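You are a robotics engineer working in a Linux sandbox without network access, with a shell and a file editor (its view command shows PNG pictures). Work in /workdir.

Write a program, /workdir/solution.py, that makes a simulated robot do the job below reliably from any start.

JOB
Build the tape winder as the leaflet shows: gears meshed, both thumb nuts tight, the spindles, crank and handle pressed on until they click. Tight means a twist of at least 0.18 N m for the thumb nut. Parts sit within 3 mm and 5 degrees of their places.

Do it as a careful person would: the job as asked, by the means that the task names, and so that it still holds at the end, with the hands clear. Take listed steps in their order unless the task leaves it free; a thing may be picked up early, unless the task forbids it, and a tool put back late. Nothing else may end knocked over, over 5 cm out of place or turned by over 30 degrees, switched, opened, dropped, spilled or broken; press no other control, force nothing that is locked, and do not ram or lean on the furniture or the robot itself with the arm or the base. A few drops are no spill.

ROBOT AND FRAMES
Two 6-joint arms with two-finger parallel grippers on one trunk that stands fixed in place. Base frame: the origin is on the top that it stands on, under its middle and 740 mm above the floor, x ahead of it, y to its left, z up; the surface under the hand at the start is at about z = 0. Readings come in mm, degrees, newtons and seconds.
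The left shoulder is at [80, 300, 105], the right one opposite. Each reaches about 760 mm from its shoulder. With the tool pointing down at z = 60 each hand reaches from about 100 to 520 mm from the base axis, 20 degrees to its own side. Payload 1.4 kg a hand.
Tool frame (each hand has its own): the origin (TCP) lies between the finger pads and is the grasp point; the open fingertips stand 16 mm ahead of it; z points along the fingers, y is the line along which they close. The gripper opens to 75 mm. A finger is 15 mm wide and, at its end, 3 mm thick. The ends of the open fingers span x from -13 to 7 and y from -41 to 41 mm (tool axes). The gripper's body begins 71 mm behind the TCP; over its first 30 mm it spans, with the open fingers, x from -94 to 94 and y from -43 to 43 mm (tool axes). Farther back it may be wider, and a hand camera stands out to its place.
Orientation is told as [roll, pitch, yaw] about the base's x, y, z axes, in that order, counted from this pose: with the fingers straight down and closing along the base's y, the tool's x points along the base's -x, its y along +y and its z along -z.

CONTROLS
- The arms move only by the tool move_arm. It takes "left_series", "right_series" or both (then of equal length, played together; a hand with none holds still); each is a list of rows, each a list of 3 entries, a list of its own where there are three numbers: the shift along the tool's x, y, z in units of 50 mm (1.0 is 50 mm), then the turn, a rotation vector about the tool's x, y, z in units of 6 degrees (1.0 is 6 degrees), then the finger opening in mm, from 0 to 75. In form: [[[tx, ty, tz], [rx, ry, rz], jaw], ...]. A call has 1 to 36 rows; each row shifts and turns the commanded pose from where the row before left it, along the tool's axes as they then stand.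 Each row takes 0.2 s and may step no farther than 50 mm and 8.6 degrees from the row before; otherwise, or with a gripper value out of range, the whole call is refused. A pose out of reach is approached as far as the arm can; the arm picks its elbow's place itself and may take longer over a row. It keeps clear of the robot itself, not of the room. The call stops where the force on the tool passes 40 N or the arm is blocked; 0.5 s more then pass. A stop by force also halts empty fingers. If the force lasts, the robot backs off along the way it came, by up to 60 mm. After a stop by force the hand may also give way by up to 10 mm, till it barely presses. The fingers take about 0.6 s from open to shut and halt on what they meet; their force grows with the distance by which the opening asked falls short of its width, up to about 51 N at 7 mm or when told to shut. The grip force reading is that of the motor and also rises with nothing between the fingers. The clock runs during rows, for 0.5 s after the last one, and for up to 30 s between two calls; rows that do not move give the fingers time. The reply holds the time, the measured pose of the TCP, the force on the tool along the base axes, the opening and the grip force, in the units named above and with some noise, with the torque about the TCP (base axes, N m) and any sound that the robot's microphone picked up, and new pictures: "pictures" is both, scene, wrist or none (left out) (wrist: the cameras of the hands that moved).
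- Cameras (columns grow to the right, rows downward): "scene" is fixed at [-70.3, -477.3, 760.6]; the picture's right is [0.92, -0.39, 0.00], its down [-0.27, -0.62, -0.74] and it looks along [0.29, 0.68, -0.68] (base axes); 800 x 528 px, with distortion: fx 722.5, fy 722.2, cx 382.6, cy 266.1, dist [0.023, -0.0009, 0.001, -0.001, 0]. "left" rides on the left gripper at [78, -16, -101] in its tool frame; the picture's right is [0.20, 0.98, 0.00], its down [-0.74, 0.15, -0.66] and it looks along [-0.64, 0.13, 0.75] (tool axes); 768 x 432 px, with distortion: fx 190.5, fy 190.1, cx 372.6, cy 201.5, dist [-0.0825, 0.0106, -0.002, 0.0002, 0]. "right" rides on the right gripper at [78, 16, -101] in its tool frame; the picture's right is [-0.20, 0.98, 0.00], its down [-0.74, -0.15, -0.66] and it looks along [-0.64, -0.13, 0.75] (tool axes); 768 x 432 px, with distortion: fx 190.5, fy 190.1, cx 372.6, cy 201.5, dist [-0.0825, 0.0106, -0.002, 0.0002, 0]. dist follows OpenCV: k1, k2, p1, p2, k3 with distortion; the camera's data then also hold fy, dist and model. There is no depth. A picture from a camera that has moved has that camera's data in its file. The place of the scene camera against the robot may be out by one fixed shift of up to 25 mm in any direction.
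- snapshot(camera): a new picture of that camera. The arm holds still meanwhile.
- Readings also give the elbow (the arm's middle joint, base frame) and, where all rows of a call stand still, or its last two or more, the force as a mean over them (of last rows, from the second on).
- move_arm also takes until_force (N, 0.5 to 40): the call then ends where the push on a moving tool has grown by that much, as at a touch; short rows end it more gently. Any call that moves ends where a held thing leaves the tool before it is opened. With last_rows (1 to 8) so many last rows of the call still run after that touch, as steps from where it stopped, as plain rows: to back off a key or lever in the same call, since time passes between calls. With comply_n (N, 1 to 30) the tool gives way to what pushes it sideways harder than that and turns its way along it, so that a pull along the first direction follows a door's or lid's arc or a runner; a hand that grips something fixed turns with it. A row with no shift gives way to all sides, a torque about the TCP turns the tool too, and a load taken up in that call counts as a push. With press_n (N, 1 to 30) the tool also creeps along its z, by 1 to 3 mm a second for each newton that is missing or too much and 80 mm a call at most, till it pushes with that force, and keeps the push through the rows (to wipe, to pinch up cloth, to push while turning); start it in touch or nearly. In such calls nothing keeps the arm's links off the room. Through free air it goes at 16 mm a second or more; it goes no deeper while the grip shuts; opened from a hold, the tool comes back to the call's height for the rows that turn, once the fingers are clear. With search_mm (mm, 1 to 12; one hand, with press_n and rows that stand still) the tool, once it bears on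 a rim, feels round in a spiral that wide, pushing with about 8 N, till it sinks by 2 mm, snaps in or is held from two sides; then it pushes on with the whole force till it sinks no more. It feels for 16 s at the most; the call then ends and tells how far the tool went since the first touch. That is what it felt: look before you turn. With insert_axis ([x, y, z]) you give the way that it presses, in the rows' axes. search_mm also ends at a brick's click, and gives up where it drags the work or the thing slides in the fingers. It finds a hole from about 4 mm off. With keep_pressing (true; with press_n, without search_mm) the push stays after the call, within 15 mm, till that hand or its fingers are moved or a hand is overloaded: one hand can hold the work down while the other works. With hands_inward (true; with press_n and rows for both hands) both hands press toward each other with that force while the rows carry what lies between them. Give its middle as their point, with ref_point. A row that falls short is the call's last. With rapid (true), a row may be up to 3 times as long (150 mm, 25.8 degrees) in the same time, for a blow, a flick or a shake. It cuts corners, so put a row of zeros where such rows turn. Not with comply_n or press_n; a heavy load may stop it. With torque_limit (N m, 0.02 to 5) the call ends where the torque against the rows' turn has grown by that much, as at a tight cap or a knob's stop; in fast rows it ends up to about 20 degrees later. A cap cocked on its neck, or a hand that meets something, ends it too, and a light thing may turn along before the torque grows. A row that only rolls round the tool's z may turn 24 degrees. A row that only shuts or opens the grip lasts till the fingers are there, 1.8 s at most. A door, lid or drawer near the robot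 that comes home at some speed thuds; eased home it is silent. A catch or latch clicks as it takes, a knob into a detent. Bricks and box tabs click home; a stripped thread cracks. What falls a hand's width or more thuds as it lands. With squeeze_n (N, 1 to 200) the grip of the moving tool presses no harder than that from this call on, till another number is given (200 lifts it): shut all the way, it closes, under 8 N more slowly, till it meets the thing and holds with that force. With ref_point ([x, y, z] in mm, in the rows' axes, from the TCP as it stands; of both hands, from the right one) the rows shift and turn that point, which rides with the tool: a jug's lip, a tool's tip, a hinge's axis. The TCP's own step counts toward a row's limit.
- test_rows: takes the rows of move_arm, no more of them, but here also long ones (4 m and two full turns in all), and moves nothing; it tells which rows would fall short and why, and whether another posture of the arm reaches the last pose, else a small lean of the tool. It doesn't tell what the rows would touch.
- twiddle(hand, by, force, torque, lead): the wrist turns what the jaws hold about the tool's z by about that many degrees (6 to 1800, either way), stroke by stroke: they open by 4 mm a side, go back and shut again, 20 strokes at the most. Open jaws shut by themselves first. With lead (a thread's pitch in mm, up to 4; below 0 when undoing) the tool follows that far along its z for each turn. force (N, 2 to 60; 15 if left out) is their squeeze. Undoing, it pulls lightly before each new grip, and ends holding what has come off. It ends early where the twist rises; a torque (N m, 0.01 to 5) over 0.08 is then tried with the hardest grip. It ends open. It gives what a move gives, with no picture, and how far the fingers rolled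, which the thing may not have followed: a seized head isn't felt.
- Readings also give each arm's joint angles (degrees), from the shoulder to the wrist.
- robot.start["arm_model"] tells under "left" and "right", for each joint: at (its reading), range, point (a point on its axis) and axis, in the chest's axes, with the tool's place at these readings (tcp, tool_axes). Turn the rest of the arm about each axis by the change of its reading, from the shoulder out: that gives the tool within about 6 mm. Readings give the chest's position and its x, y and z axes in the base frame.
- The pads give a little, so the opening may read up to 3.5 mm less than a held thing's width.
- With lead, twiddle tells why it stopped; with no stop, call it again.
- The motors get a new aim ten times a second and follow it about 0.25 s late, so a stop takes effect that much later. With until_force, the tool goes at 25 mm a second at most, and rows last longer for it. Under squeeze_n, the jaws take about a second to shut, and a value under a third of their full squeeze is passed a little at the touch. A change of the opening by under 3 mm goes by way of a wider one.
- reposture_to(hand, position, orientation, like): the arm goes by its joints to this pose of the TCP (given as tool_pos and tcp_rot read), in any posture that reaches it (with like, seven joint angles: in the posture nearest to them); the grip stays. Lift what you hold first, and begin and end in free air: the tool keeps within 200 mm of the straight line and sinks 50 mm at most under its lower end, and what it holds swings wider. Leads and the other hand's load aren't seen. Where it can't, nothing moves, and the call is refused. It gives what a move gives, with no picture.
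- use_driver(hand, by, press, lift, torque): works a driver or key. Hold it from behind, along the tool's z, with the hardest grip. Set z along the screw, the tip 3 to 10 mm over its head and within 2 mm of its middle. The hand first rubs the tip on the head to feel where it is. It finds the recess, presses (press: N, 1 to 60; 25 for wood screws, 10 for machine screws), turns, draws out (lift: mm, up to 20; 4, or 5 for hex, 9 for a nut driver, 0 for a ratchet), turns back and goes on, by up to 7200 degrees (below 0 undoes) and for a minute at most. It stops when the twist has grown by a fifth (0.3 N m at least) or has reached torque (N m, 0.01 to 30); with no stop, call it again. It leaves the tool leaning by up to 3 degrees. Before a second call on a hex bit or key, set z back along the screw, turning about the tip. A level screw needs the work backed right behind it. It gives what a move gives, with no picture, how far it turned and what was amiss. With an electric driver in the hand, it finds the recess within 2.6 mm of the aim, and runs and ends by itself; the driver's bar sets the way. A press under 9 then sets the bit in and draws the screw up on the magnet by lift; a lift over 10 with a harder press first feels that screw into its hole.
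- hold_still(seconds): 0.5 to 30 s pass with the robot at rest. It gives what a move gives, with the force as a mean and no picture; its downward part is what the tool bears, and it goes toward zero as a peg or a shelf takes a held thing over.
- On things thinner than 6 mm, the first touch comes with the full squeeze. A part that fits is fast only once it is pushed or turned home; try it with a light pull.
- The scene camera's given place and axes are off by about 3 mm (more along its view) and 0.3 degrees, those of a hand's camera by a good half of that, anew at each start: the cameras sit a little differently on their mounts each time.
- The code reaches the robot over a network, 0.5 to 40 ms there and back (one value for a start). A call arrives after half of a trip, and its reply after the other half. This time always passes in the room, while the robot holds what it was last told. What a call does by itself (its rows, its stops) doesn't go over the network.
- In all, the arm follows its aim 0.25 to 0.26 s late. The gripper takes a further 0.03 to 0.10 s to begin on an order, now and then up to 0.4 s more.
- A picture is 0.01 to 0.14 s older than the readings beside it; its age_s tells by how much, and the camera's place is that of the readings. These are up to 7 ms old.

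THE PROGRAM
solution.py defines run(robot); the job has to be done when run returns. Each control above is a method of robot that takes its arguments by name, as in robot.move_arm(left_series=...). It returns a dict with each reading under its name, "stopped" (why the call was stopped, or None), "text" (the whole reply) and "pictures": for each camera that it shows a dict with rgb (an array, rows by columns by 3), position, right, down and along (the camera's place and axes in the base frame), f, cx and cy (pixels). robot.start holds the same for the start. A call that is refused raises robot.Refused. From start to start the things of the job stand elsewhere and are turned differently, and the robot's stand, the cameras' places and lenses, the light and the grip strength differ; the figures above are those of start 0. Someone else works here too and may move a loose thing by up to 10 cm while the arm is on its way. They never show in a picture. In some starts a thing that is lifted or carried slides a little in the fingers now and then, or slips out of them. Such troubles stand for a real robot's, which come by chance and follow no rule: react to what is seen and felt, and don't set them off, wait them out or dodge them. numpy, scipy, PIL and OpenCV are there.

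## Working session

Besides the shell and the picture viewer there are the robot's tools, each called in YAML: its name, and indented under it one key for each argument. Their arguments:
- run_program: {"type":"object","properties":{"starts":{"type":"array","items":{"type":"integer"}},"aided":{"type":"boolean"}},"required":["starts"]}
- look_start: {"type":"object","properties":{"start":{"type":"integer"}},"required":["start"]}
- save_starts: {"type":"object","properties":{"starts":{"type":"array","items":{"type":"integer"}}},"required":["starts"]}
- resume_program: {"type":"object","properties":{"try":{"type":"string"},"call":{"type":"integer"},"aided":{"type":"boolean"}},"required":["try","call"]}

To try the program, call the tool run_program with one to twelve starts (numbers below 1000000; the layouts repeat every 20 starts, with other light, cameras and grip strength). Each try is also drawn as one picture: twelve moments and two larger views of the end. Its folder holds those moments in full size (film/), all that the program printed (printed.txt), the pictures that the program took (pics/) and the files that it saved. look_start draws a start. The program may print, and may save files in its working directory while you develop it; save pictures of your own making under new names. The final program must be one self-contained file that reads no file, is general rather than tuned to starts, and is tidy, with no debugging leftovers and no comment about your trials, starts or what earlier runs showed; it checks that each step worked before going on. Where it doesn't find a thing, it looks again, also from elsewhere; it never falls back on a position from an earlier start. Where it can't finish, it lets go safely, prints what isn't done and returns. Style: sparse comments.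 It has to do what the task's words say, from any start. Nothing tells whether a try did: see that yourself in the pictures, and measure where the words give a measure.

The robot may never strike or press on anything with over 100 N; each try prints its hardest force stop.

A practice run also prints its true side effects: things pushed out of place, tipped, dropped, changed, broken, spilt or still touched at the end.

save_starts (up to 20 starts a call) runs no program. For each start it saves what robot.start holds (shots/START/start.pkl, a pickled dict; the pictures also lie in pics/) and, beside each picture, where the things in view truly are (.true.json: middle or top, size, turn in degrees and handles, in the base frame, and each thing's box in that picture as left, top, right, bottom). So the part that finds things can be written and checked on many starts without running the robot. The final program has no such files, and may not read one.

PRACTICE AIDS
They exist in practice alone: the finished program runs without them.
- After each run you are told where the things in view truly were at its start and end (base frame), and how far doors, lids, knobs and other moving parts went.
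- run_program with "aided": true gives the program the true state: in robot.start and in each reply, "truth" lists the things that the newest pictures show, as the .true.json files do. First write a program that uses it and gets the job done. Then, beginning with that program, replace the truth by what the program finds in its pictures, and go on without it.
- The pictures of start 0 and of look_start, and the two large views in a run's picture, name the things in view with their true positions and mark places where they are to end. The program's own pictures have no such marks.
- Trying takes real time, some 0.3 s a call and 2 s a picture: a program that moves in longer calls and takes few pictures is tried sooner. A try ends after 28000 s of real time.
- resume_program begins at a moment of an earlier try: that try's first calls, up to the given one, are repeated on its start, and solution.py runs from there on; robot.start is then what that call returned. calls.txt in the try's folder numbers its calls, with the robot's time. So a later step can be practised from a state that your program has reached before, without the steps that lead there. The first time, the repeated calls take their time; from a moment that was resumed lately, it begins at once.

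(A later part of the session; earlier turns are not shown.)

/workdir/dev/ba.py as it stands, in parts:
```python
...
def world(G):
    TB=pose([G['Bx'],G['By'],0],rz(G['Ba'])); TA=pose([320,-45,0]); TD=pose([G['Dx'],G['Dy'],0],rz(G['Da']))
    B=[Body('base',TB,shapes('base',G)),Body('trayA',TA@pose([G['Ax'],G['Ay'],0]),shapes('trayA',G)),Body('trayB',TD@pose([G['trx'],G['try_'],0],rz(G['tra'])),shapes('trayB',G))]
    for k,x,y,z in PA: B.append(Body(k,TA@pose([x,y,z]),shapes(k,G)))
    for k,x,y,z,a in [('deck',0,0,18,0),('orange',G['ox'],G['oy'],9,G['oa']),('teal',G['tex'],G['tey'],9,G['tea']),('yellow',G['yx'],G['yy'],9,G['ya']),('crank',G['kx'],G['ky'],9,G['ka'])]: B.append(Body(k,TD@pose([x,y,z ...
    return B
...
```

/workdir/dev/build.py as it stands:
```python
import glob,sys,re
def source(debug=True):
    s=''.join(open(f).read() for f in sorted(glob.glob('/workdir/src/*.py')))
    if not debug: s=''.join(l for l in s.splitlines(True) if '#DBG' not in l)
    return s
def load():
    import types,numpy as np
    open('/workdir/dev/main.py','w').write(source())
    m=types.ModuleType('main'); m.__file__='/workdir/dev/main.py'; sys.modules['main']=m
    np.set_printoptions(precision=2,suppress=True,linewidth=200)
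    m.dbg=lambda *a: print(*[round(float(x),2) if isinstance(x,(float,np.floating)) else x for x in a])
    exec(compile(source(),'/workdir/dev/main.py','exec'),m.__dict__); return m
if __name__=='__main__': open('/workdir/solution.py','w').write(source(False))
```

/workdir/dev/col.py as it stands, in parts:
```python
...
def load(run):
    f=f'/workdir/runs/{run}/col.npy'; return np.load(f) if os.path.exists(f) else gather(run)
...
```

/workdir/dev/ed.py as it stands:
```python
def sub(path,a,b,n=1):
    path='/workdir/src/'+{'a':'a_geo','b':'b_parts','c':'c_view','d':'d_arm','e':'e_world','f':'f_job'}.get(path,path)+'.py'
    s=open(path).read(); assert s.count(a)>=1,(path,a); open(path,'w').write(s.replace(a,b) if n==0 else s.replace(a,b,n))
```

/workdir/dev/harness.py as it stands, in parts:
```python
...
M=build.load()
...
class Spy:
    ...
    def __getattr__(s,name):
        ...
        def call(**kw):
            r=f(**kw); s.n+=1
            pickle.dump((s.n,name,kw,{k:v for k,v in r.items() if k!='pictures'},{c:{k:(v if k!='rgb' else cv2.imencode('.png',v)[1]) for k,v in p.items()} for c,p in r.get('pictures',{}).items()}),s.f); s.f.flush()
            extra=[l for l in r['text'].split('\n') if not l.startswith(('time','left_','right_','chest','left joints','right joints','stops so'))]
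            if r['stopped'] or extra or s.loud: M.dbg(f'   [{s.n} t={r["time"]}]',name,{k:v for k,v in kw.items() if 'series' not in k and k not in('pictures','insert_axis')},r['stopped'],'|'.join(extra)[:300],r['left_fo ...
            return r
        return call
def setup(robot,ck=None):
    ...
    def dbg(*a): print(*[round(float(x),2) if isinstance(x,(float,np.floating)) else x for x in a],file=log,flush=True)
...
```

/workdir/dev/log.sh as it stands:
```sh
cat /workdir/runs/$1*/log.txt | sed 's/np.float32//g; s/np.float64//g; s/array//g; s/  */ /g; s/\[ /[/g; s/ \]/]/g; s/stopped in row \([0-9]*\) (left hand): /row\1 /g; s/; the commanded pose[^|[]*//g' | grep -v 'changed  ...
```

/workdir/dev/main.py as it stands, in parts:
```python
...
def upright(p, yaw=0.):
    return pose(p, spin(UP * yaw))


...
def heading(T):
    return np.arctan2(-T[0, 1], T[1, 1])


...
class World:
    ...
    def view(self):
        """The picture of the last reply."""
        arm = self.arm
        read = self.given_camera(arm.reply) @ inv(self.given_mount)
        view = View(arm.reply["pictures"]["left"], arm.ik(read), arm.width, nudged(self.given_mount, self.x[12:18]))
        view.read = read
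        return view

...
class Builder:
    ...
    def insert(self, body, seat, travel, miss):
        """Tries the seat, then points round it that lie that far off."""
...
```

run_program:
  starts: [45,48,50,51]

```text
start 45: the program ran to its end; ended at 377 s after 142 calls; force stops 0; side effects: none; picture: runs/018_start45/film.png
truly, at the start (base frame, mm): winder base middle [305.0, 200.0, 38.0], turned -90.0 degrees; ball bearing middle [239.0, 17.0, 19.0], turned -90.0 degrees; ball bearing middle [239.0, -45.0, 19.0], turned -90.0 degrees; ball bearing middle [239.0, -107.0, 19.0], turned -90.0 degrees; crank gear middle [252.0, 525.0, 28.0], turned -98.0 degrees; double gear middle [234.0, 406.0, 23.0], turned -98.0 degrees; spindle gear middle [306.0, 391.0, 32.0], turned -98.0 degrees; cassette deck middle [385.0, 445.0, 26.0], turned -98.0 degrees; pillar middle [401.0, 17.0, 26.0], turned -90.0 degrees; washer middle [293.0, 17.0, 19.0], turned -90.0 degrees; pillar middle [401.0, -45.0, 26.0], turned -90.0 degrees; washer middle [293.0, -45.0, 19.0], turned -90.0 degrees; thumb nut middle [347.0, 17.0, 16.0], turned -90.0 degrees; thumb nut middle [347.0, -45.0, 16.0], turned -90.0 degrees; drive spindle middle [293.0, -107.0, 20.0], turned -90.0 degrees; idler spindle middle [347.0, -107.0, 20.0], turned -90.0 degrees
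truly, at the end (base frame, mm): winder base middle [305.0, 200.0, 38.0], turned -90.0 degrees; ball bearing middle [239.0, -107.0, 19.0], turned -90.0 degrees; crank gear middle [260.0, 136.0, 37.0], turned 4.0 degrees; double gear middle [299.0, 157.0, 32.0], turned 97.0 degrees; spindle gear middle [306.0, 390.0, 32.0], turned -98.0 degrees; cassette deck middle [385.0, 445.0, 26.0], turned -98.0 degrees; pillar middle [401.0, 17.0, 26.0], turned -90.0 degrees; washer middle [293.0, 17.0, 19.0], turned -90.0 degrees; pillar middle [401.0, -45.0, 26.0], turned -90.0 degrees; washer middle [293.0, -45.0, 19.0], turned -90.0 degrees; thumb nut middle [347.0, 17.0, 16.0], turned -90.0 degrees; thumb nut middle [347.0, -45.0, 16.0], turned -90.0 degrees; drive spindle middle [293.0, -107.0, 20.0], turned -90.0 degrees; idler spindle middle [347.0, -107.0, 20.0], turned -90.0 degrees; crank arm middle [248.0, 126.0, 56.0], turned -143.0 degrees; crank handle middle [232.0, 114.0, 67.0], turned 128.0 degrees
the crank does not point as in the leaflet

start 48: the program ran to its end; ended at 335 s after 123 calls; force stops 0; side effects: none; picture: runs/018_start48/film.png
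truly, at the start (base frame, mm): winder base middle [262.0, 193.0, 38.0], turned -94.0 degrees; ball bearing middle [239.0, 17.0, 19.0], turned -90.0 degrees; ball bearing middle [239.0, -45.0, 19.0], turned -90.0 degrees; ball bearing middle [239.0, -107.0, 19.0], turned -90.0 degrees; crank gear middle [220.0, 520.0, 28.0], turned -96.0 degrees; double gear middle [207.0, 401.0, 23.0], turned -96.0 degrees; spindle gear middle [279.0, 388.0, 32.0], turned -96.0 degrees; cassette deck middle [356.0, 445.0, 26.0], turned -96.0 degrees; pillar middle [401.0, 17.0, 26.0], turned -90.0 degrees; washer middle [293.0, 17.0, 19.0], turned -90.0 degrees; pillar middle [401.0, -45.0, 26.0], turned -90.0 degrees; washer middle [293.0, -45.0, 19.0], turned -90.0 degrees; thumb nut middle [347.0, 17.0, 16.0], turned -90.0 degrees; thumb nut middle [347.0, -45.0, 16.0], turned -90.0 degrees; drive spindle middle [293.0, -107.0, 20.0], turned -90.0 degrees; idler spindle middle [347.0, -107.0, 20.0], turned -90.0 degrees
truly, at the end (base frame, mm): winder base middle [262.0, 193.0, 38.0], turned -94.0 degrees; ball bearing middle [239.0, -107.0, 19.0], turned -90.0 degrees; crank gear middle [213.0, 132.0, 37.0], turned -12.0 degrees; double gear middle [254.0, 150.0, 32.0], turned 116.0 degrees; spindle gear middle [279.0, 388.0, 32.0], turned -96.0 degrees; cassette deck middle [356.0, 445.0, 26.0], turned -96.0 degrees; pillar middle [401.0, 17.0, 26.0], turned -90.0 degrees; washer middle [293.0, 17.0, 19.0], turned -90.0 degrees; pillar middle [401.0, -45.0, 26.0], turned -90.0 degrees; washer middle [293.0, -45.0, 19.0], turned -90.0 degrees; thumb nut middle [347.0, 17.0, 16.0], turned -90.0 degrees; thumb nut middle [347.0, -45.0, 16.0], turned -90.0 degrees; drive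 spindle middle [293.0, -107.0, 20.0], turned -90.0 degrees; idler spindle middle [347.0, -107.0, 20.0], turned -90.0 degrees; crank arm middle [200.0, 123.0, 56.0], turned -145.0 degrees; crank handle middle [184.0, 111.0, 67.0], turned 143.0 degrees
the crank does not point as in the leaflet

start 50: the program ran to its end; ended at 334 s after 121 calls; force stops 0; side effects: none; picture: runs/018_start50/film.png
truly, at the start (base frame, mm): winder base middle [305.0, 200.0, 38.0], turned -90.0 degrees; ball bearing middle [239.0, 17.0, 19.0], turned -90.0 degrees; ball bearing middle [239.0, -45.0, 19.0], turned -90.0 degrees; ball bearing middle [239.0, -107.0, 19.0], turned -90.0 degrees; crank gear middle [237.0, 532.0, 28.0], turned -101.0 degrees; double gear middle [214.0, 415.0, 23.0], turned -101.0 degrees; spindle gear middle [285.0, 396.0, 32.0], turned -101.0 degrees; cassette deck middle [366.0, 446.0, 26.0], turned -101.0 degrees; pillar middle [401.0, 17.0, 26.0], turned -90.0 degrees; washer middle [293.0, 17.0, 19.0], turned -90.0 degrees; pillar middle [401.0, -45.0, 26.0], turned -90.0 degrees; washer middle [293.0, -45.0, 19.0], turned -90.0 degrees; thumb nut middle [347.0, 17.0, 16.0], turned -90.0 degrees; thumb nut middle [347.0, -45.0, 16.0], turned -90.0 degrees; drive spindle middle [293.0, -107.0, 20.0], turned -90.0 degrees; idler spindle middle [347.0, -107.0, 20.0], turned -90.0 degrees
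truly, at the end (base frame, mm): winder base middle [305.0, 200.0, 38.0], turned -90.0 degrees; ball bearing middle [239.0, -107.0, 19.0], turned -90.0 degrees; crank gear middle [260.0, 136.0, 37.0], turned -13.0 degrees; double gear middle [299.0, 157.0, 32.0], turned 102.0 degrees; spindle gear middle [285.0, 396.0, 32.0], turned -101.0 degrees; cassette deck middle [366.0, 446.0, 26.0], turned -101.0 degrees; pillar middle [401.0, 17.0, 26.0], turned -90.0 degrees; washer middle [293.0, 17.0, 19.0], turned -90.0 degrees; pillar middle [401.0, -45.0, 26.0], turned -90.0 degrees; washer middle [293.0, -45.0, 19.0], turned -90.0 degrees; thumb nut middle [347.0, 17.0, 16.0], turned -90.0 degrees; thumb nut middle [347.0, -45.0, 16.0], turned -90.0 degrees; drive spindle middle [293.0, -107.0, 20.0], turned -90.0 degrees; idler spindle middle [347.0, -107.0, 20.0], turned -90.0 degrees; crank arm middle [248.0, 126.0, 56.0], turned -142.0 degrees; crank handle middle [232.0, 114.0, 67.0], turned 148.0 degrees
the crank does not point as in the leaflet

start 51: the program ran to its end; ended at 338 s after 122 calls; force stops 0; side effects: none; picture: runs/018_start51/film.png
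truly, at the start (base frame, mm): winder base middle [266.0, 185.0, 38.0], turned -87.0 degrees; ball bearing middle [239.0, 17.0, 19.0], turned -90.0 degrees; ball bearing middle [239.0, -45.0, 19.0], turned -90.0 degrees; ball bearing middle [239.0, -107.0, 19.0], turned -90.0 degrees; crank gear middle [230.0, 532.0, 28.0], turned -95.0 degrees; double gear middle [220.0, 412.0, 23.0], turned -95.0 degrees; spindle gear middle [292.0, 401.0, 32.0], turned -95.0 degrees; cassette deck middle [367.0, 459.0, 26.0], turned -95.0 degrees; pillar middle [401.0, 17.0, 26.0], turned -90.0 degrees; washer middle [293.0, 17.0, 19.0], turned -90.0 degrees; pillar middle [401.0, -45.0, 26.0], turned -90.0 degrees; washer middle [293.0, -45.0, 19.0], turned -90.0 degrees; thumb nut middle [347.0, 17.0, 16.0], turned -90.0 degrees; thumb nut middle [347.0, -45.0, 16.0], turned -90.0 degrees; drive spindle middle [293.0, -107.0, 20.0], turned -90.0 degrees; idler spindle middle [347.0, -107.0, 20.0], turned -90.0 degrees
truly, at the end (base frame, mm): winder base middle [266.0, 185.0, 38.0], turned -87.0 degrees; ball bearing middle [239.0, -107.0, 19.0], turned -90.0 degrees; crank gear middle [225.0, 118.0, 37.0], turned -11.0 degrees; double gear middle [263.0, 142.0, 32.0], turned 109.0 degrees; spindle gear middle [292.0, 401.0, 32.0], turned -95.0 degrees; pillar middle [401.0, 17.0, 26.0], turned -90.0 degrees; washer middle [293.0, 17.0, 19.0], turned -90.0 degrees; pillar middle [401.0, -45.0, 26.0], turned -90.0 degrees; washer middle [293.0, -45.0, 19.0], turned -90.0 degrees; thumb nut middle [347.0, 17.0, 16.0], turned -90.0 degrees; thumb nut middle [347.0, -45.0, 16.0], turned -90.0 degrees; drive spindle middle [293.0, -107.0, 20.0], turned -90.0 degrees; idler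 spindle middle [347.0, -107.0, 20.0], turned -90.0 degrees; crank arm middle [213.0, 108.0, 55.0], turned -140.0 degrees; crank handle middle [198.0, 95.0, 67.0], turned 140.0 degrees; winder parts board middle [320.0, -45.0, 11.0], turned -90.0 degrees
the crank does not point as in the leaflet
```

```bash
cd /workdir; for s in 45 48 50 51; do echo "#### $s"; sh dev/log.sh 018_start$s 170 | awk '/== placed double/{p=1} p' | grep -v "^found\|at grip\|align\|^ pic\|^ press" | head -75; done; n=$(ls runs/018_start48/ov | tail -1 | cut -c1-3); m=$(ls runs/018_start45/ov | tail -1 | cut -c1-3); python3 dev/ovs.py 018_start48:$((10#$n)) 018_start45:$((10#$m)) -b 250,60,510,260 -z 2.7 -c 2
```

```text
#### 45
== placed double gear call 67 t=181.2 real=206
grip crank 10.6 83.99 0.0 [-46.85 23.77 98.38 57.85 89.99 37.14]
 above [-0.05 -0.09 -0.] 0.98 0.8
 held 0.69 19.9 51.0 [0.03 -0.13 18.66] was [0.19 -0.18 18.62]
yaw 9.66
 in hand 19.9 [-0.38 -0.14 18.54] [-0.01 -0.01 -90.14] 0.5 0.91
 over [1.12 -0.84 13.25 -0.19 -0.06 0.05] [0. 0.]
 in [0.08 1.3 8.34 -0.03 0.05 0.05]
 in [-1.41 2.98 6.47 0.6 0.56 -0.04]
 in [-0.31 0.84 -0.85 0.99 0.92 -0.13] snap
 left at [-0.1 0.05 -0.65 0.04 -0.22 -1.35] 0.93 0.78
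== placed crank call 86 t=233.7 real=263
grip handle 14.14 -49.57 24.0 [49.56 45.53 62.33 48.13 89.99 -0.01]
 above [1.11 -0.05 0.02] 1.0 0.47
 held 0.64 17.1 51.2 [4.62 -0.1 25.72] was [4.98 0.15 25.65]
 put down [-2.35 1.09 0.68]
grip handle 2.22 -30.41 0.0 [48.42 40.05 71.41 68.53 89.99 18.01]
 above [-0.58 0.89 -0.05] 0.99 0.61
 held 0.34 17.3 51.2 [0.97 -0.1 22.88] was [1.02 -0.04 22.85]
 in hand 17.3 [0.86 -0.11 23.31] [0.4 -0.64 30.3] 0.67 0.92
 over [0.3 0.62 13.39 -0.07 0.03 0.15] [0. 0.]
 in [-0.21 0.42 0.41 -0.17 -0.07 0.05] snap
 left at [0.81 0.74 -1.09 -0.11 0.31 0.05] 0.91 0.59
== placed handle call 110 t=305.8 real=340
crank off 179.5 178.85 [-13.03 -46.46 53.11]
 turned [-0.53 -1. -2.09 -0. 0.01 0.03] 21.5 [1.3, -1.8, 0.6]
 seen [((0.8724279835390947), (0.3831846)), ((0.9641025641025641), (0.54579175))]
crank off 8.14 6.55 [-71.62 -85.75 54.2]
 turned [0.69 -1.46 -2.48 0. 0. 0.03] 21.1 [1.3, -2.2, 0.3]
 seen [((0.8838174273858921), (0.375)), ((0.9743589743589743), (0.51549155))]
crank off 7.58 5.66 [-71.8 -85.45 54.2]
 turned [-0.18 -1.87 -1.76 0. 0. 0.03] 21.3 [0.9, -2.3, 1.0]
 seen [((0.8502024291497976), (0.4)), ((0.9616368286445013), (0.59539473))]
crank off 7.52 4.53 [-71.99 -85.55 54.2]
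 turned [-0.17 -1.22 -2.7 0. 0. 0.04] 21.5 [0.0, -2.6, 1.4]
 seen [((0.9163179916317992), (0.43636364)), ((0.9640102827763496), (0.5798124))]
#### 48
== placed double gear call 56 t=159.2 real=183
grip crank 10.45 83.6 0.0 [-47.56 20.05 103.64 56.3 90. 36.03]
 above [-0.29 -0.13 -0.01] 0.99 0.8
 held 0.8 20.0 50.5 [-0.04 -0.17 18.58] was [0.22 -0.21 18.55]
yaw 9.59
 in hand 20.0 [-0.38 -0.13 18.23] [0.27 0.3 -89.96] 0.81 0.91
 over [-0.42 0.16 13.61 0.02 -0.12 -0.49] [0. 0.]
 in [-1.19 1.84 7.97 0.32 0.17 -0.4]
 in [-1.11 0.86 -1.02 0.58 0.32 -0.51] snap
 left at [-0.02 0.19 -1.04 -0. -0.2 -0.38] 0.97 0.79
== placed crank call 69 t=196.8 real=224
grip handle 14.55 -51.32 24.0 [51.32 46.03 61.45 48.51 90. -0.01]
 above [0.34 -0.74 0.04] 1.0 0.48
 held 0.71 17.3 50.9 [6.08 -0.15 26.27] was [6.55 -0.31 26.12]
 put down [-0.21 -0.01 -0.04]
grip handle 2.95 -51.75 0.0 [51.75 41.67 68.69 69.63 90. -0.01]
 above [-0.36 0.76 -0.03] 0.99 0.52
 held 0.28 17.0 51.4 [0.84 -0.14 22.82] was [0.68 -0.47 22.79]
 in hand 17.0 [0.95 -0.19 23.19] [0.37 -0.79 51.62] 0.61 0.87
 over [0.21 0.7 14.14 0.04 -0.08 0.14] [0. 0.]
 in [0.33 0.04 0.68 0.15 0. 0.14] snap
 left at [1.3 0. -1.55 -0.01 0.21 0.14] 0.91 0.41
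== placed handle call 91 t=264.6 real=301
crank off 179.19 179.75 [-12.73 -46.5 52.65]
 turned [-2.17 0.94 -0.59 0.01 0.01 0.03] 21.6 [1.9, -2.6, 0.5]
 seen [((0.8461538461538461), (0.4024323)), ((0.9491094147582697), (0.6287825))]
crank off 12.55 11.01 [-69.96 -87.95 54.2]
 turned [-0.88 -1.15 -2.09 0.01 0.01 0.04] 21.3 [3.0, -3.7, 1.8]
 seen [((0.8708333333333333), (0.4181818)), ((0.9690721649484536), (0.59202814))]
crank off 9.65 7.98 [-71.07 -86.52 54.22]
 turned [0.6 0.36 -3.38 0.02 0.01 0.03] 21.1 [0.9, -0.9, 0.7]
 seen [((0.9173553719008265), (0.5930145)), ((0.9408740359897172), (0.42653176))]
crank off 10.68 8.59 [-70.21 -86.63 54.23]
 turned [0.58 -0.84 -1.85 0. 0. 0.04] 20.9 [0.4, -2.7, 0.9]
 seen [((0.8775510204081632), (0.4909091)), ((0.9664948453608248), (0.5608545))]
#### 50
== placed double gear call 57 t=160.8 real=184
grip crank 10.82 78.81 0.0 [-45.95 22.43 100.25 57.32 90. 32.87]
 above [-0.45 -0.01 -0.] 0.97 0.9
 held 0.88 19.8 59.6 [1.29 0.12 17.9] was [1.12 0.25 17.89]
yaw 10.18
 in hand 19.8 [1.09 0.12 17.71] [-0.07 -0.22 -90.08] 0.7 0.93
 over [-0.11 0.13 12.44 -0.15 -0.14 -0.09] [0. 0.]
 in [-0.59 0.82 -0.46 0.25 0.19 -0.09] snap
 left at [-0.22 0.11 -0.36 0.09 0. -0.69] 0.86 0.74
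== placed crank call 68 t=194.6 real=220
grip handle 15.11 -51.87 24.0 [51.86 46.28 60.99 48.73 90. -0.]
 above [0.72 -0.83 -0.01] 1.0 0.53
 held 0.55 17.2 59.6 [4.52 0.15 25.73] was [4.6 -0.61 25.74]
 put down [-0.66 -0.96 0.29]
grip handle 2.14 -52.6 0.0 [52.59 42.06 67.99 69.95 90. -0.]
 above [-0.26 0.47 -0.01] 0.98 0.61
 held 0.33 16.9 60.4 [1.34 0.15 25.18] was [1. -0.25 25.14]
 in hand 17.0 [1.22 0.13 25.28] [0.02 -0.64 52.22] 0.66 0.95
 over [-0.05 -0.41 16.88 -0.25 -0.21 -0.23] [0. 0.]
 in [-0.13 0.11 0.82 -0.25 -0.21 -0.13] snap
 left at [1.08 -0.03 -1.13 -0.09 0.2 -0.13] 0.92 0.5
== placed handle call 88 t=262.3 real=302
crank off 179.14 -179.8 [-13.21 -46.81 53.07]
 turned [-2.44 -1.06 -1.23 0.01 0.01 0.03] 21.2 [1.4, -3.0, 0.9]
 seen [((0.8547717842323651), (0.36251232)), ((0.9282051282051282), (0.39280653))]
crank off 8.84 6.46 [-71.09 -85.89 54.14]
 turned [-0.54 -0.61 -2.16 0.01 0.01 0.03] 21.2 [1.8, -2.5, 0.7]
 seen [((0.9156118143459916), (0.5523359)), ((0.9667519181585678), (0.63073397))]
crank off 9.52 8.53 [-70.7 -86.11 54.19]
 turned [-0.23 -0.66 -3.13 0.01 0.01 0.03] 21.3 [1.3, -2.1, 1.6]
 seen [((0.905982905982906), (0.52562416)), ((0.9667519181585678), (0.59775597))]
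crank off 9.3 8.21 [-70.97 -86.15 54.21]
 turned [0.11 -0.9 -2.36 0.01 0.01 0.03] 21.3 [1.7, -1.7, 0.2]
 seen [((0.8879668049792531), (0.3701164)), ((0.941025641025641), (0.43958658))]
#### 51
== placed double gear call 53 t=155.7 real=178
grip crank 10.38 64.9 0.0 [-45.25 24.11 97.89 58.01 90. 19.65]
 above [-0.17 -0.1 0.02] 0.96 0.75
 held 0.74 20.7 49.7 [0.42 0.14 17.65] was [0.46 0.27 17.67]
yaw 9.86
 in hand 20.7 [0.09 0.18 17.91] [-0.2 -0.44 -69.95] 0.61 0.93
 over [0.64 -0.18 13.86 -0.17 0.08 -0.07] [0. 0.]
 in [-1.09 1.46 8.13 0.32 0.25 -0.17]
 in [-0.84 1.76 6.55 0.6 0.39 -0.16]
 in [-0.13 1.02 -1.12 1.09 0.57 -0.16] snap
 left at [-0.13 0.22 -0.74 0.39 -0.13 -0.17] 0.84 0.76
== placed crank call 68 t=198.2 real=221
grip handle 15.58 -51.51 24.0 [51.51 46.98 59.8 49.21 90. 0.]
 above [0.7 -0.35 0.] 1.0 0.54
 held 0.61 17.4 50.7 [3.93 0.16 24.61] was [4.47 0.13 24.48]
 put down [1.43 -1.61 -0.]
grip handle 2.42 -52.08 0.0 [52.09 43.16 66.15 70.7 90. 0.]
 above [0. 0.18 -0.03] 0.99 0.44
 held 0.46 17.3 50.3 [1.61 0.16 24.32] was [1.48 0.2 24.31]
 in hand 17.3 [1.96 0.24 24.74] [0.22 -0.48 51.58] 0.75 0.9
 over [0.44 0.15 15.29 0.16 -0.21 0.36] [0. 0.]
 in [-0.5 -0.34 1.2 -0.23 -0.12 0.35] snap
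 left at [1.1 0.21 -1.23 -0.07 0.25 0.35] 0.94 0.49
== placed handle call 89 t=268.5 real=301
crank off 179.67 179.81 [-13.05 -46.34 52.97]
 turned [0.29 -1.12 -3.3 0.01 0.01 0.03] 21.5 [1.6, -2.4, 1.1]
 seen [((0.8433734939759037), (0.4360372)), ((0.9567430025445293), (0.4913144))]
crank off 8.79 6.3 [-71.89 -86.49 54.25]
 turned [-0.35 -1.5 -1.23 0.01 0. 0.03] 21.5 [1.6, -2.6, 0.8]
 seen [((0.8461538461538461), (0.39141124)), ((0.9618320610687023), (0.5837232))]
crank off 8.29 6.78 [-71.99 -86.16 54.26]
 turned [0.49 -1.56 -1.76 0.01 0. 0.03] 21.2 [1.2, -1.7, 1.8]
 seen [((0.84), (0.4)), ((0.9591836734693877), (0.4885127))]
crank off 7.23 4.41 [-72.28 -85.54 54.26]
 turned [0.88 -2.47 -1.35 0.01 0.01 0.03] 21.5 [1.6, -3.1, 0.0]
 seen [((0.8393574297188755), (0.34)), ((0.9667519181585678), (0.49989936))]
```

```bash
cd /workdir; python3 - <<'E'
import json,glob
for f in glob.glob('shots/4/pics/*.true.json'):
    t=json.load(open(f))
    for x in (t if isinstance(t,list) else t['things']):
        if any(k in x['name'] for k in ('crank','base')): print(f[-20:],x)
E
```

```text
/000_scene.true.json {'name': 'winder base', 'centre': [262.0, 192.0, 38.0], 'size': [210.0, 150.0, 75.0], 'yaw': -99.0, 'tilt': 0, 'foot_top_z': [0.0, 75.0], 'box': [343, 252, 510, 387]}
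/000_scene.true.json {'name': 'crank gear', 'centre': [229.0, 521.0, 28.0], 'size': [56.0, 56.0, 38.0], 'yaw': -88.0, 'tilt': 0, 'foot_top_z': [9.0, 47.0]}
/000_right.true.json {'name': 'winder base', 'centre': [262.0, 192.0, 38.0], 'size': [210.0, 150.0, 75.0], 'yaw': -99.0, 'tilt': 0, 'foot_top_z': [0.0, 75.0], 'box': [900, -359, 1355, -63]}
/000_right.true.json {'name': 'crank gear', 'centre': [229.0, 521.0, 28.0], 'size': [56.0, 56.0, 38.0], 'yaw': -88.0, 'tilt': 0, 'foot_top_z': [9.0, 47.0]}
s/000_left.true.json {'name': 'winder base', 'centre': [262.0, 192.0, 38.0], 'size': [210.0, 150.0, 75.0], 'yaw': -99.0, 'tilt': 0, 'foot_top_z': [0.0, 75.0], 'box': [36, -111, 421, 102]}
s/000_left.true.json {'name': 'crank gear', 'centre': [229.0, 521.0, 28.0], 'size': [56.0, 56.0, 38.0], 'yaw': -88.0, 'tilt': 0, 'foot_top_z': [9.0, 47.0], 'box': [641, -230, 1028, 28]}
```

View /tmp/m.png

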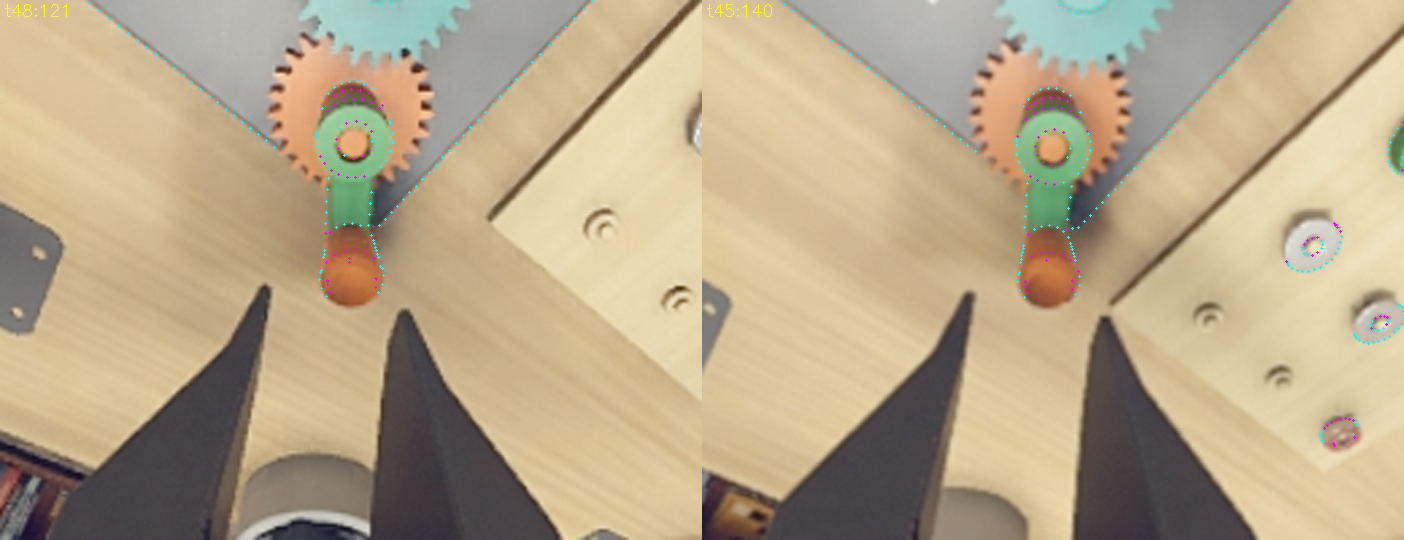

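```bash
cd /workdir; cat > /tmp/e.py <<'E'
import sys,re; sys.path.insert(0,'/workdir/dev')
from ed import sub
sub('f','''        rest = upright(CRANK_SEAT[:3, 3], CRANK_AT_REST)
        for _ in range(4):
''','''        rest, slack, way = upright(CRANK_SEAT[:3, 3], CRANK_AT_REST), 10 * DEG, 0
        for _ in range(5):
''')
sub('f','''            place, end = at(world.base.T, rest[:3, 3]), heading(world.base.T @ rest)
''','''            slack, way = np.clip(slack + way * left * .8, 2 * DEG, 18 * DEG), np.sign(left)
            place, end = at(world.base.T, rest[:3, 3]), heading(world.base.T @ rest)
''')
sub('f','end - np.sign(left) * 2 * DEG, step=4','end - way * slack, step=4')
sub('f','''            dbg("  seen", [(view.supports.get(b), view.agreement.get(b)) for b in (crank, handle)])  #DBG
''','')
E
python3 /tmp/e.py; python3 - <<'E'
p='/workdir/dev/harness.py'; s=open(p).read()
s=s.replace("            return r\n","""            if r.get('pictures') and 'truth' in r: M.dbg('   truth',[(t['name'],t['centre'],t['yaw'],t['tilt']) for t in r['truth'] if t['name'].startswith(('crank','double','spindle'))])
            return r
""",1).replace("'stops so'))","'stops so','truth'))")
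open(p,'w').write(s)
E
```

```text
(no output)
```

run_program:
  starts: [50,52]
  aided: true

```text
start 50: the program ran to its end; ended at 364 s after 128 calls; force stops 0; side effects: none; picture: runs/019_start50/film.png
truly, at the start (base frame, mm): winder base middle [305.0, 200.0, 38.0], turned -90.0 degrees; ball bearing middle [239.0, 17.0, 19.0], turned -90.0 degrees; ball bearing middle [239.0, -45.0, 19.0], turned -90.0 degrees; ball bearing middle [239.0, -107.0, 19.0], turned -90.0 degrees; crank gear middle [237.0, 532.0, 28.0], turned -101.0 degrees; double gear middle [214.0, 415.0, 23.0], turned -101.0 degrees; spindle gear middle [285.0, 396.0, 32.0], turned -101.0 degrees; cassette deck middle [366.0, 446.0, 26.0], turned -101.0 degrees; pillar middle [401.0, 17.0, 26.0], turned -90.0 degrees; washer middle [293.0, 17.0, 19.0], turned -90.0 degrees; pillar middle [401.0, -45.0, 26.0], turned -90.0 degrees; washer middle [293.0, -45.0, 19.0], turned -90.0 degrees; thumb nut middle [347.0, 17.0, 16.0], turned -90.0 degrees; thumb nut middle [347.0, -45.0, 16.0], turned -90.0 degrees; drive spindle middle [293.0, -107.0, 20.0], turned -90.0 degrees; idler spindle middle [347.0, -107.0, 20.0], turned -90.0 degrees
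truly, at the end (base frame, mm): winder base middle [305.0, 200.0, 38.0], turned -90.0 degrees; ball bearing middle [239.0, -107.0, 19.0], turned -90.0 degrees; crank gear middle [260.0, 136.0, 37.0], turned -22.0 degrees; double gear middle [299.0, 157.0, 32.0], turned 117.0 degrees; spindle gear middle [285.0, 396.0, 32.0], turned -101.0 degrees; cassette deck middle [366.0, 446.0, 26.0], turned -101.0 degrees; pillar middle [401.0, 17.0, 26.0], turned -90.0 degrees; washer middle [293.0, 17.0, 19.0], turned -90.0 degrees; pillar middle [401.0, -45.0, 26.0], turned -90.0 degrees; washer middle [293.0, -45.0, 19.0], turned -90.0 degrees; thumb nut middle [347.0, 17.0, 16.0], turned -90.0 degrees; thumb nut middle [347.0, -45.0, 16.0], turned -90.0 degrees; drive spindle middle [293.0, -107.0, 20.0], turned -90.0 degrees; idler spindle middle [347.0, -107.0, 20.0], turned -90.0 degrees; crank arm middle [246.0, 128.0, 56.0], turned -151.0 degrees; crank handle middle [229.0, 119.0, 67.0], turned 178.0 degrees
crank: it does not go on
[]

start 52: the program ran to its end; ended at 371 s after 137 calls; force stops 0; side effects: none; picture: runs/019_start52/film.png
truly, at the start (base frame, mm): winder base middle [305.0, 200.0, 38.0], turned -90.0 degrees; ball bearing middle [239.0, 17.0, 19.0], turned -90.0 degrees; ball bearing middle [239.0, -45.0, 19.0], turned -90.0 degrees; ball bearing middle [239.0, -107.0, 19.0], turned -90.0 degrees; crank gear middle [248.0, 506.0, 28.0], turned -95.0 degrees; double gear middle [238.0, 387.0, 23.0], turned -95.0 degrees; spindle gear middle [310.0, 376.0, 32.0], turned -95.0 degrees; cassette deck middle [386.0, 435.0, 26.0], turned -95.0 degrees; pillar middle [401.0, 17.0, 26.0], turned -90.0 degrees;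 washer middle [293.0, 17.0, 19.0], turned -90.0 degrees; pillar middle [401.0, -45.0, 26.0], turned -90.0 degrees; washer middle [293.0, -45.0, 19.0], turned -90.0 degrees; thumb nut middle [347.0, 17.0, 16.0], turned -90.0 degrees; thumb nut middle [347.0, -45.0, 16.0], turned -90.0 degrees; drive spindle middle [293.0, -107.0, 20.0], turned -90.0 degrees; idler spindle middle [347.0, -107.0, 20.0], turned -90.0 degrees
truly, at the end (base frame, mm): winder base middle [305.0, 200.0, 38.0], turned -90.0 degrees; ball bearing middle [239.0, -107.0, 19.0], turned -90.0 degrees; crank gear middle [260.0, 136.0, 37.0], turned -9.0 degrees; double gear middle [299.0, 157.0, 32.0], turned 141.0 degrees; spindle gear middle [310.0, 376.0, 32.0], turned -95.0 degrees; cassette deck middle [386.0, 435.0, 26.0], turned -95.0 degrees; pillar middle [401.0, 17.0, 26.0], turned -90.0 degrees; washer middle [293.0, 17.0, 19.0], turned -90.0 degrees; pillar middle [401.0, -45.0, 26.0], turned -90.0 degrees; washer middle [293.0, -45.0, 19.0], turned -90.0 degrees; thumb nut middle [347.0, 17.0, 16.0], turned -90.0 degrees; thumb nut middle [347.0, -45.0, 16.0], turned -90.0 degrees; drive spindle middle [293.0, -107.0, 20.0], turned -90.0 degrees; idler spindle middle [347.0, -107.0, 20.0], turned -90.0 degrees; crank arm middle [246.0, 128.0, 56.0], turned -150.0 degrees; crank handle middle [229.0, 118.0, 67.0], turned 140.0 degrees
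crank: it does not go on
[]
```

```bash
cd /workdir; for s in 50 52; do echo "#### $s"; sh dev/log.sh 019_start$s 250 | awk '/== placed double/{p=1} p' | grep -v "^found\|at grip\|align\|^ pic\|^ press" | sed 's/\.0\b//g; s/(.spindle gear[^)]*)//' | head -75; done
```

```text
#### 50
== placed double gear call 61 t=175.6 real=207
grip crank 10.81 99.06 0 [-47.94 20.3 103.24 56.46 90. 51.12]
 truth [('double gear', [298, 158, 32], -164, 0), , ('crank arm', [306, 504, 19], -101, 0)]
 above [-0.24 -0.15 -0.03] 0.91 0.66
 truth [('double gear', [298, 158, 32], -164, 0), , ('crank arm', [304, 503, 19], -100, 0)]
 held 0.77 20.6 60.1 [1.46 0.2 18.67] was [1.01 -0.04 18.62]
yaw 9.87
 truth [('crank gear', [261, 136, 37], 160, 0), ('double gear', [298, 158, 32], -164, 0), ]
 in hand 20.6 [1.26 0.25 18.54] [0.75 0.24 -110.04] 0.69 0.96
 over [0.11 0.33 14.66 0.13 -0.24 -0.23] [0. 0.]
 in [-0.29 1.04 8.6 0.19 -0.17 -0.23]
 in [-0.55 2.16 8.34 0.32 -0.02 -0.13]
TROUBLE crank it does not go on
yaw 9.82
 truth [('crank gear', [261, 136, 37], 160, 0), ('double gear', [298, 158, 32], -164, 0), ]
 in hand 20.6 [1.17 0.29 18.6] [1.17 0.36 -110.09] 0.73 0.96
 over [0.92 0.01 13.65 -0.04 0.12 -0.22] [-0. 0.]
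 in [-0.04 0.5 8.77 -0.03 0.1 -0.12]
 in [-0.04 1.78 8.83 0.25 0.12 -0.02]
 over [-1.6 -0.38 13.76 0.07 -0.14 0.07] [-1.6 -0.05]
 in [-0.95 -0.37 -0.92 0.01 -0.35 -0.03] snap
 truth [('crank gear', [262, 137, 37], 160, 0), ('double gear', [298, 158, 32], -166, 0), ]
 left at [0.11 -0.01 -0.79 0.02 0.13 -0.21] 0.93 0.81
== placed crank call 88 t=243.8 real=283
grip handle 15.17 -51.83 24 [51.83 46.24 61.05 48.71 90. -0.]
 truth [('double gear', [298, 158, 32], -166, 0), , ('crank arm', [275, 144, 56], 31, 0)]
 above [0.39 -0.81 -0.01] 1 0.52
 truth [('double gear', [298, 158, 32], -166, 0), , ('crank arm', [275, 144, 56], 31, 0)]
 held 0.55 17.2 59.8 [4.69 0.17 27.28] was [5.18 -0.03 27.12]
 put down [2.05 0.45 0.42]
grip handle 2.58 -92.14 0 [55.87 39.73 71.92 68.35 90. -36.26]
 truth [('double gear', [298, 158, 32], -166, 0), , ('crank arm', [275, 144, 56], 31, 0)]
 above [-0.28 0.61 -0.03] 0.99 0.44
 truth [('double gear', [298, 158, 32], -166, 0), , ('crank arm', [275, 144, 56], 31, 0)]
 held 0.2 17.3 60 [0.64 0.18 24.05] was [0.25 0.11 24.]
 truth [('crank gear', [262, 137, 37], 160, 0), ('double gear', [298, 158, 32], -166, 0), ]
 in hand 17.3 [0.51 0.21 24.35] [0.15 -0.81 91.88] 0.65 0.85
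 over [-0.84 0.21 16. -0. -0.01 -0.11] [0. 0.]
 in [-1.21 0.62 0.96 0. 0.19 -0.11] snap
 truth [('crank gear', [261, 137, 37], 160, 1), ('double gear', [298, 158, 32], -167, 0), ]
 left at [0.54 0.95 -1.13 -0.08 0.23 -0.11] 0.92 0.65
== placed handle call 115 t=322.4 real=369
crank off 180.91 -179.89 [-13.5 -45.73 53.07]
 turned [1.32 -5.87 -2.88 0.01 0.01 0.17] 21.2 [1.4, -2.5, 0.7]
 truth [('crank gear', [260, 136, 37], -22, 3), ('double gear', [299, 157, 32], 117, 0), ]
crank off -1.3 -1.76 [-75.4 -81.16 54.15]
 truth [('crank gear', [260, 136, 37], -22, 3), ('double gear', [299, 157, 32], 117, 0), ]
 truth [('crank gear', [260, 136, 37], -22, 3), ('double gear', [299, 157, 32], 117, 0), ]
final [('crank gear', [((0.84), (0.97)), ((0.93), (0.92))]), ('double gear', [((0.97), (0.41)), ((0.99), (0.48))]), ('crank', [((0.84), (0.34)), ((0.8), (0.54))]), ('handle', [((0.92), (0.54)), ((0.86), (0.7))])]
crank -61.48
#### 52
== placed double gear call 61 t=169 real=199
grip crank 11.06 104.77 0 [-42.48 20.6 102.82 56.57 90.01 62.28]
 truth [('crank gear', [261, 136, 37], 171, 0), ('double gear', [298, 158, 32], -136, 0), ]
 above [-0.07 -0. -0.01] 0.91 0.69
 truth [('crank gear', [261, 136, 37], 171, 0), ('double gear', [298, 158, 32], -136, 0), ]
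 held 0.61 20.7 53.2 [0.02 0.2 18.13] was [-0.51 0.2 18.1]
yaw 9.77
 truth [('crank gear', [261, 136, 37], 171, 0), ('double gear', [298, 158, 32], -136, 0), ]
 in hand 20.7 [0.16 0.23 18.56] [0.4 0.51 -110.36] 0.46 0.97
 over [-0.48 -0.21 14.25 0.14 0.26 -0.04] [0. 0.]
 in [-0.86 1.98 8.38 0.2 0.33 0.06]
 in [-0.89 3.03 8.46 0.69 0.43 0.07]
TROUBLE crank it does not go on
yaw 9.65
 truth [('crank gear', [261, 136, 37], 171, 0), ('double gear', [298, 158, 32], -136, 0), ]
 in hand 20.7 [0.14 0.27 18.52] [0.86 0.86 -110.48] 0.5 0.94
 over [-0.51 0.13 13.58 0.25 0. 0.36] [-0. 0.]
 in [-0.49 1.75 8.4 0.46 0.08 0.07]
 in [-0.2 2.44 8.49 0.74 0.1 0.08]
 over [-1.16 0.69 13.02 -0.23 -0.11 -0.26] [-1.6 -0.05]
 in [-0.9 0.89 8.24 -0.08 -0.24 -0.35]
 in [-2.29 3.01 9.09 0.68 0.02 -0.33]
 over [0.19 -2.56 12.78 -0.03 -0.02 -0.05] [0.05 -1.6]
 in [-0.23 -1.82 -1.47 -0.03 -0.02 -0.05] snap
 truth [('crank gear', [262, 136, 37], 171, 0), ('double gear', [298, 158, 32], -137, 0), ]
 left at [0.17 -0.03 -0.69 0.04 -0.12 -0.64] 0.91 0.79
== placed crank call 95 t=250.4 real=287
grip handle 16.17 -51.32 28 [51.32 43.94 66.15 41.9 90. -0.01]
 truth [('crank gear', [262, 136, 37], 171, 0), ('double gear', [298, 158, 32], -137, 0), ]
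 above [0.59 -0.34 0.02] 1 0.5
 truth [('crank gear', [262, 136, 37], 171, 0), ('double gear', [298, 158, 32], -137, 0), ]
 held 0.85 17.3 53.4 [6.61 0.22 25.61] was [7.09 -0.09 25.38]
 put down [2.03 -4.44 0.68]
grip handle 1.76 -51.66 0 [51.65 45.46 62.13 72.41 90. -0.01]
 truth [('crank gear', [262, 136, 37], 171, 0), ('double gear', [298, 158, 32], -137, 0), ]
 above [-0.61 1. -0.02] 0.98 0.67
 truth [('crank gear', [262, 136, 37], 171, 0), ('double gear', [298, 158, 32], -137, 0), ]
 held 0.25 17.4 53.2 [0.73 0.22 24.57] was [0.88 -0.39 24.54]
 truth [('crank gear', [262, 136, 37], 171, 0), ('double gear', [298, 158, 32], -137, 0), ]
 in hand 17.4 [0.33 0.21 24.34] [-0.06 -0.42 51.62] 0.7 0.9
 over [-0.3 1.14 16.29 0.06 -0.01 -0.2] [0. 0.]
 in [-0.18 1.12 0.94 -0.04 -0.01 -0.2] snap
 truth [('crank gear', [262, 136, 37], 172, 1), ('double gear', [298, 158, 32], -138, 0), ]
 left at [0.73 1. -1.13 -0.06 0.3 -0.2] 0.91 0.51
== placed handle call 123 t=329.6 real=373
crank off 179.94 179.51 [-13.05 -46.15 53.07]
 turned [1.54 -5.27 -1.55 0. 0.01 0.18] 21.1 [0.8, -3.8, 0.4]
 truth [('crank gear', [260, 136, 37], -9, 3), ('double gear', [299, 157, 32], 141, 0), ]
crank off -0.4 -1.16 [-74.71 -81.42 54.13]
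 truth [('crank gear', [260, 136, 37], -9, 3), ('double gear', [299, 157, 32], 141, 0), ]
 truth [('crank gear', [260, 136, 37], -9, 3), ('double gear', [299, 157, 32], 141, 0), ]
final [('crank gear', [((0.83), (0.84)), ((0.94), (0.85))]), ('double gear', [((0.97), (0.6)), ((0.98), (0.39))]), ('crank', [((0.83), (0.34)), ((0.81), (0.48))]), ('handle', [((0.93), (0.33)), ((0.9), (0.6))])]
crank -61.17
```

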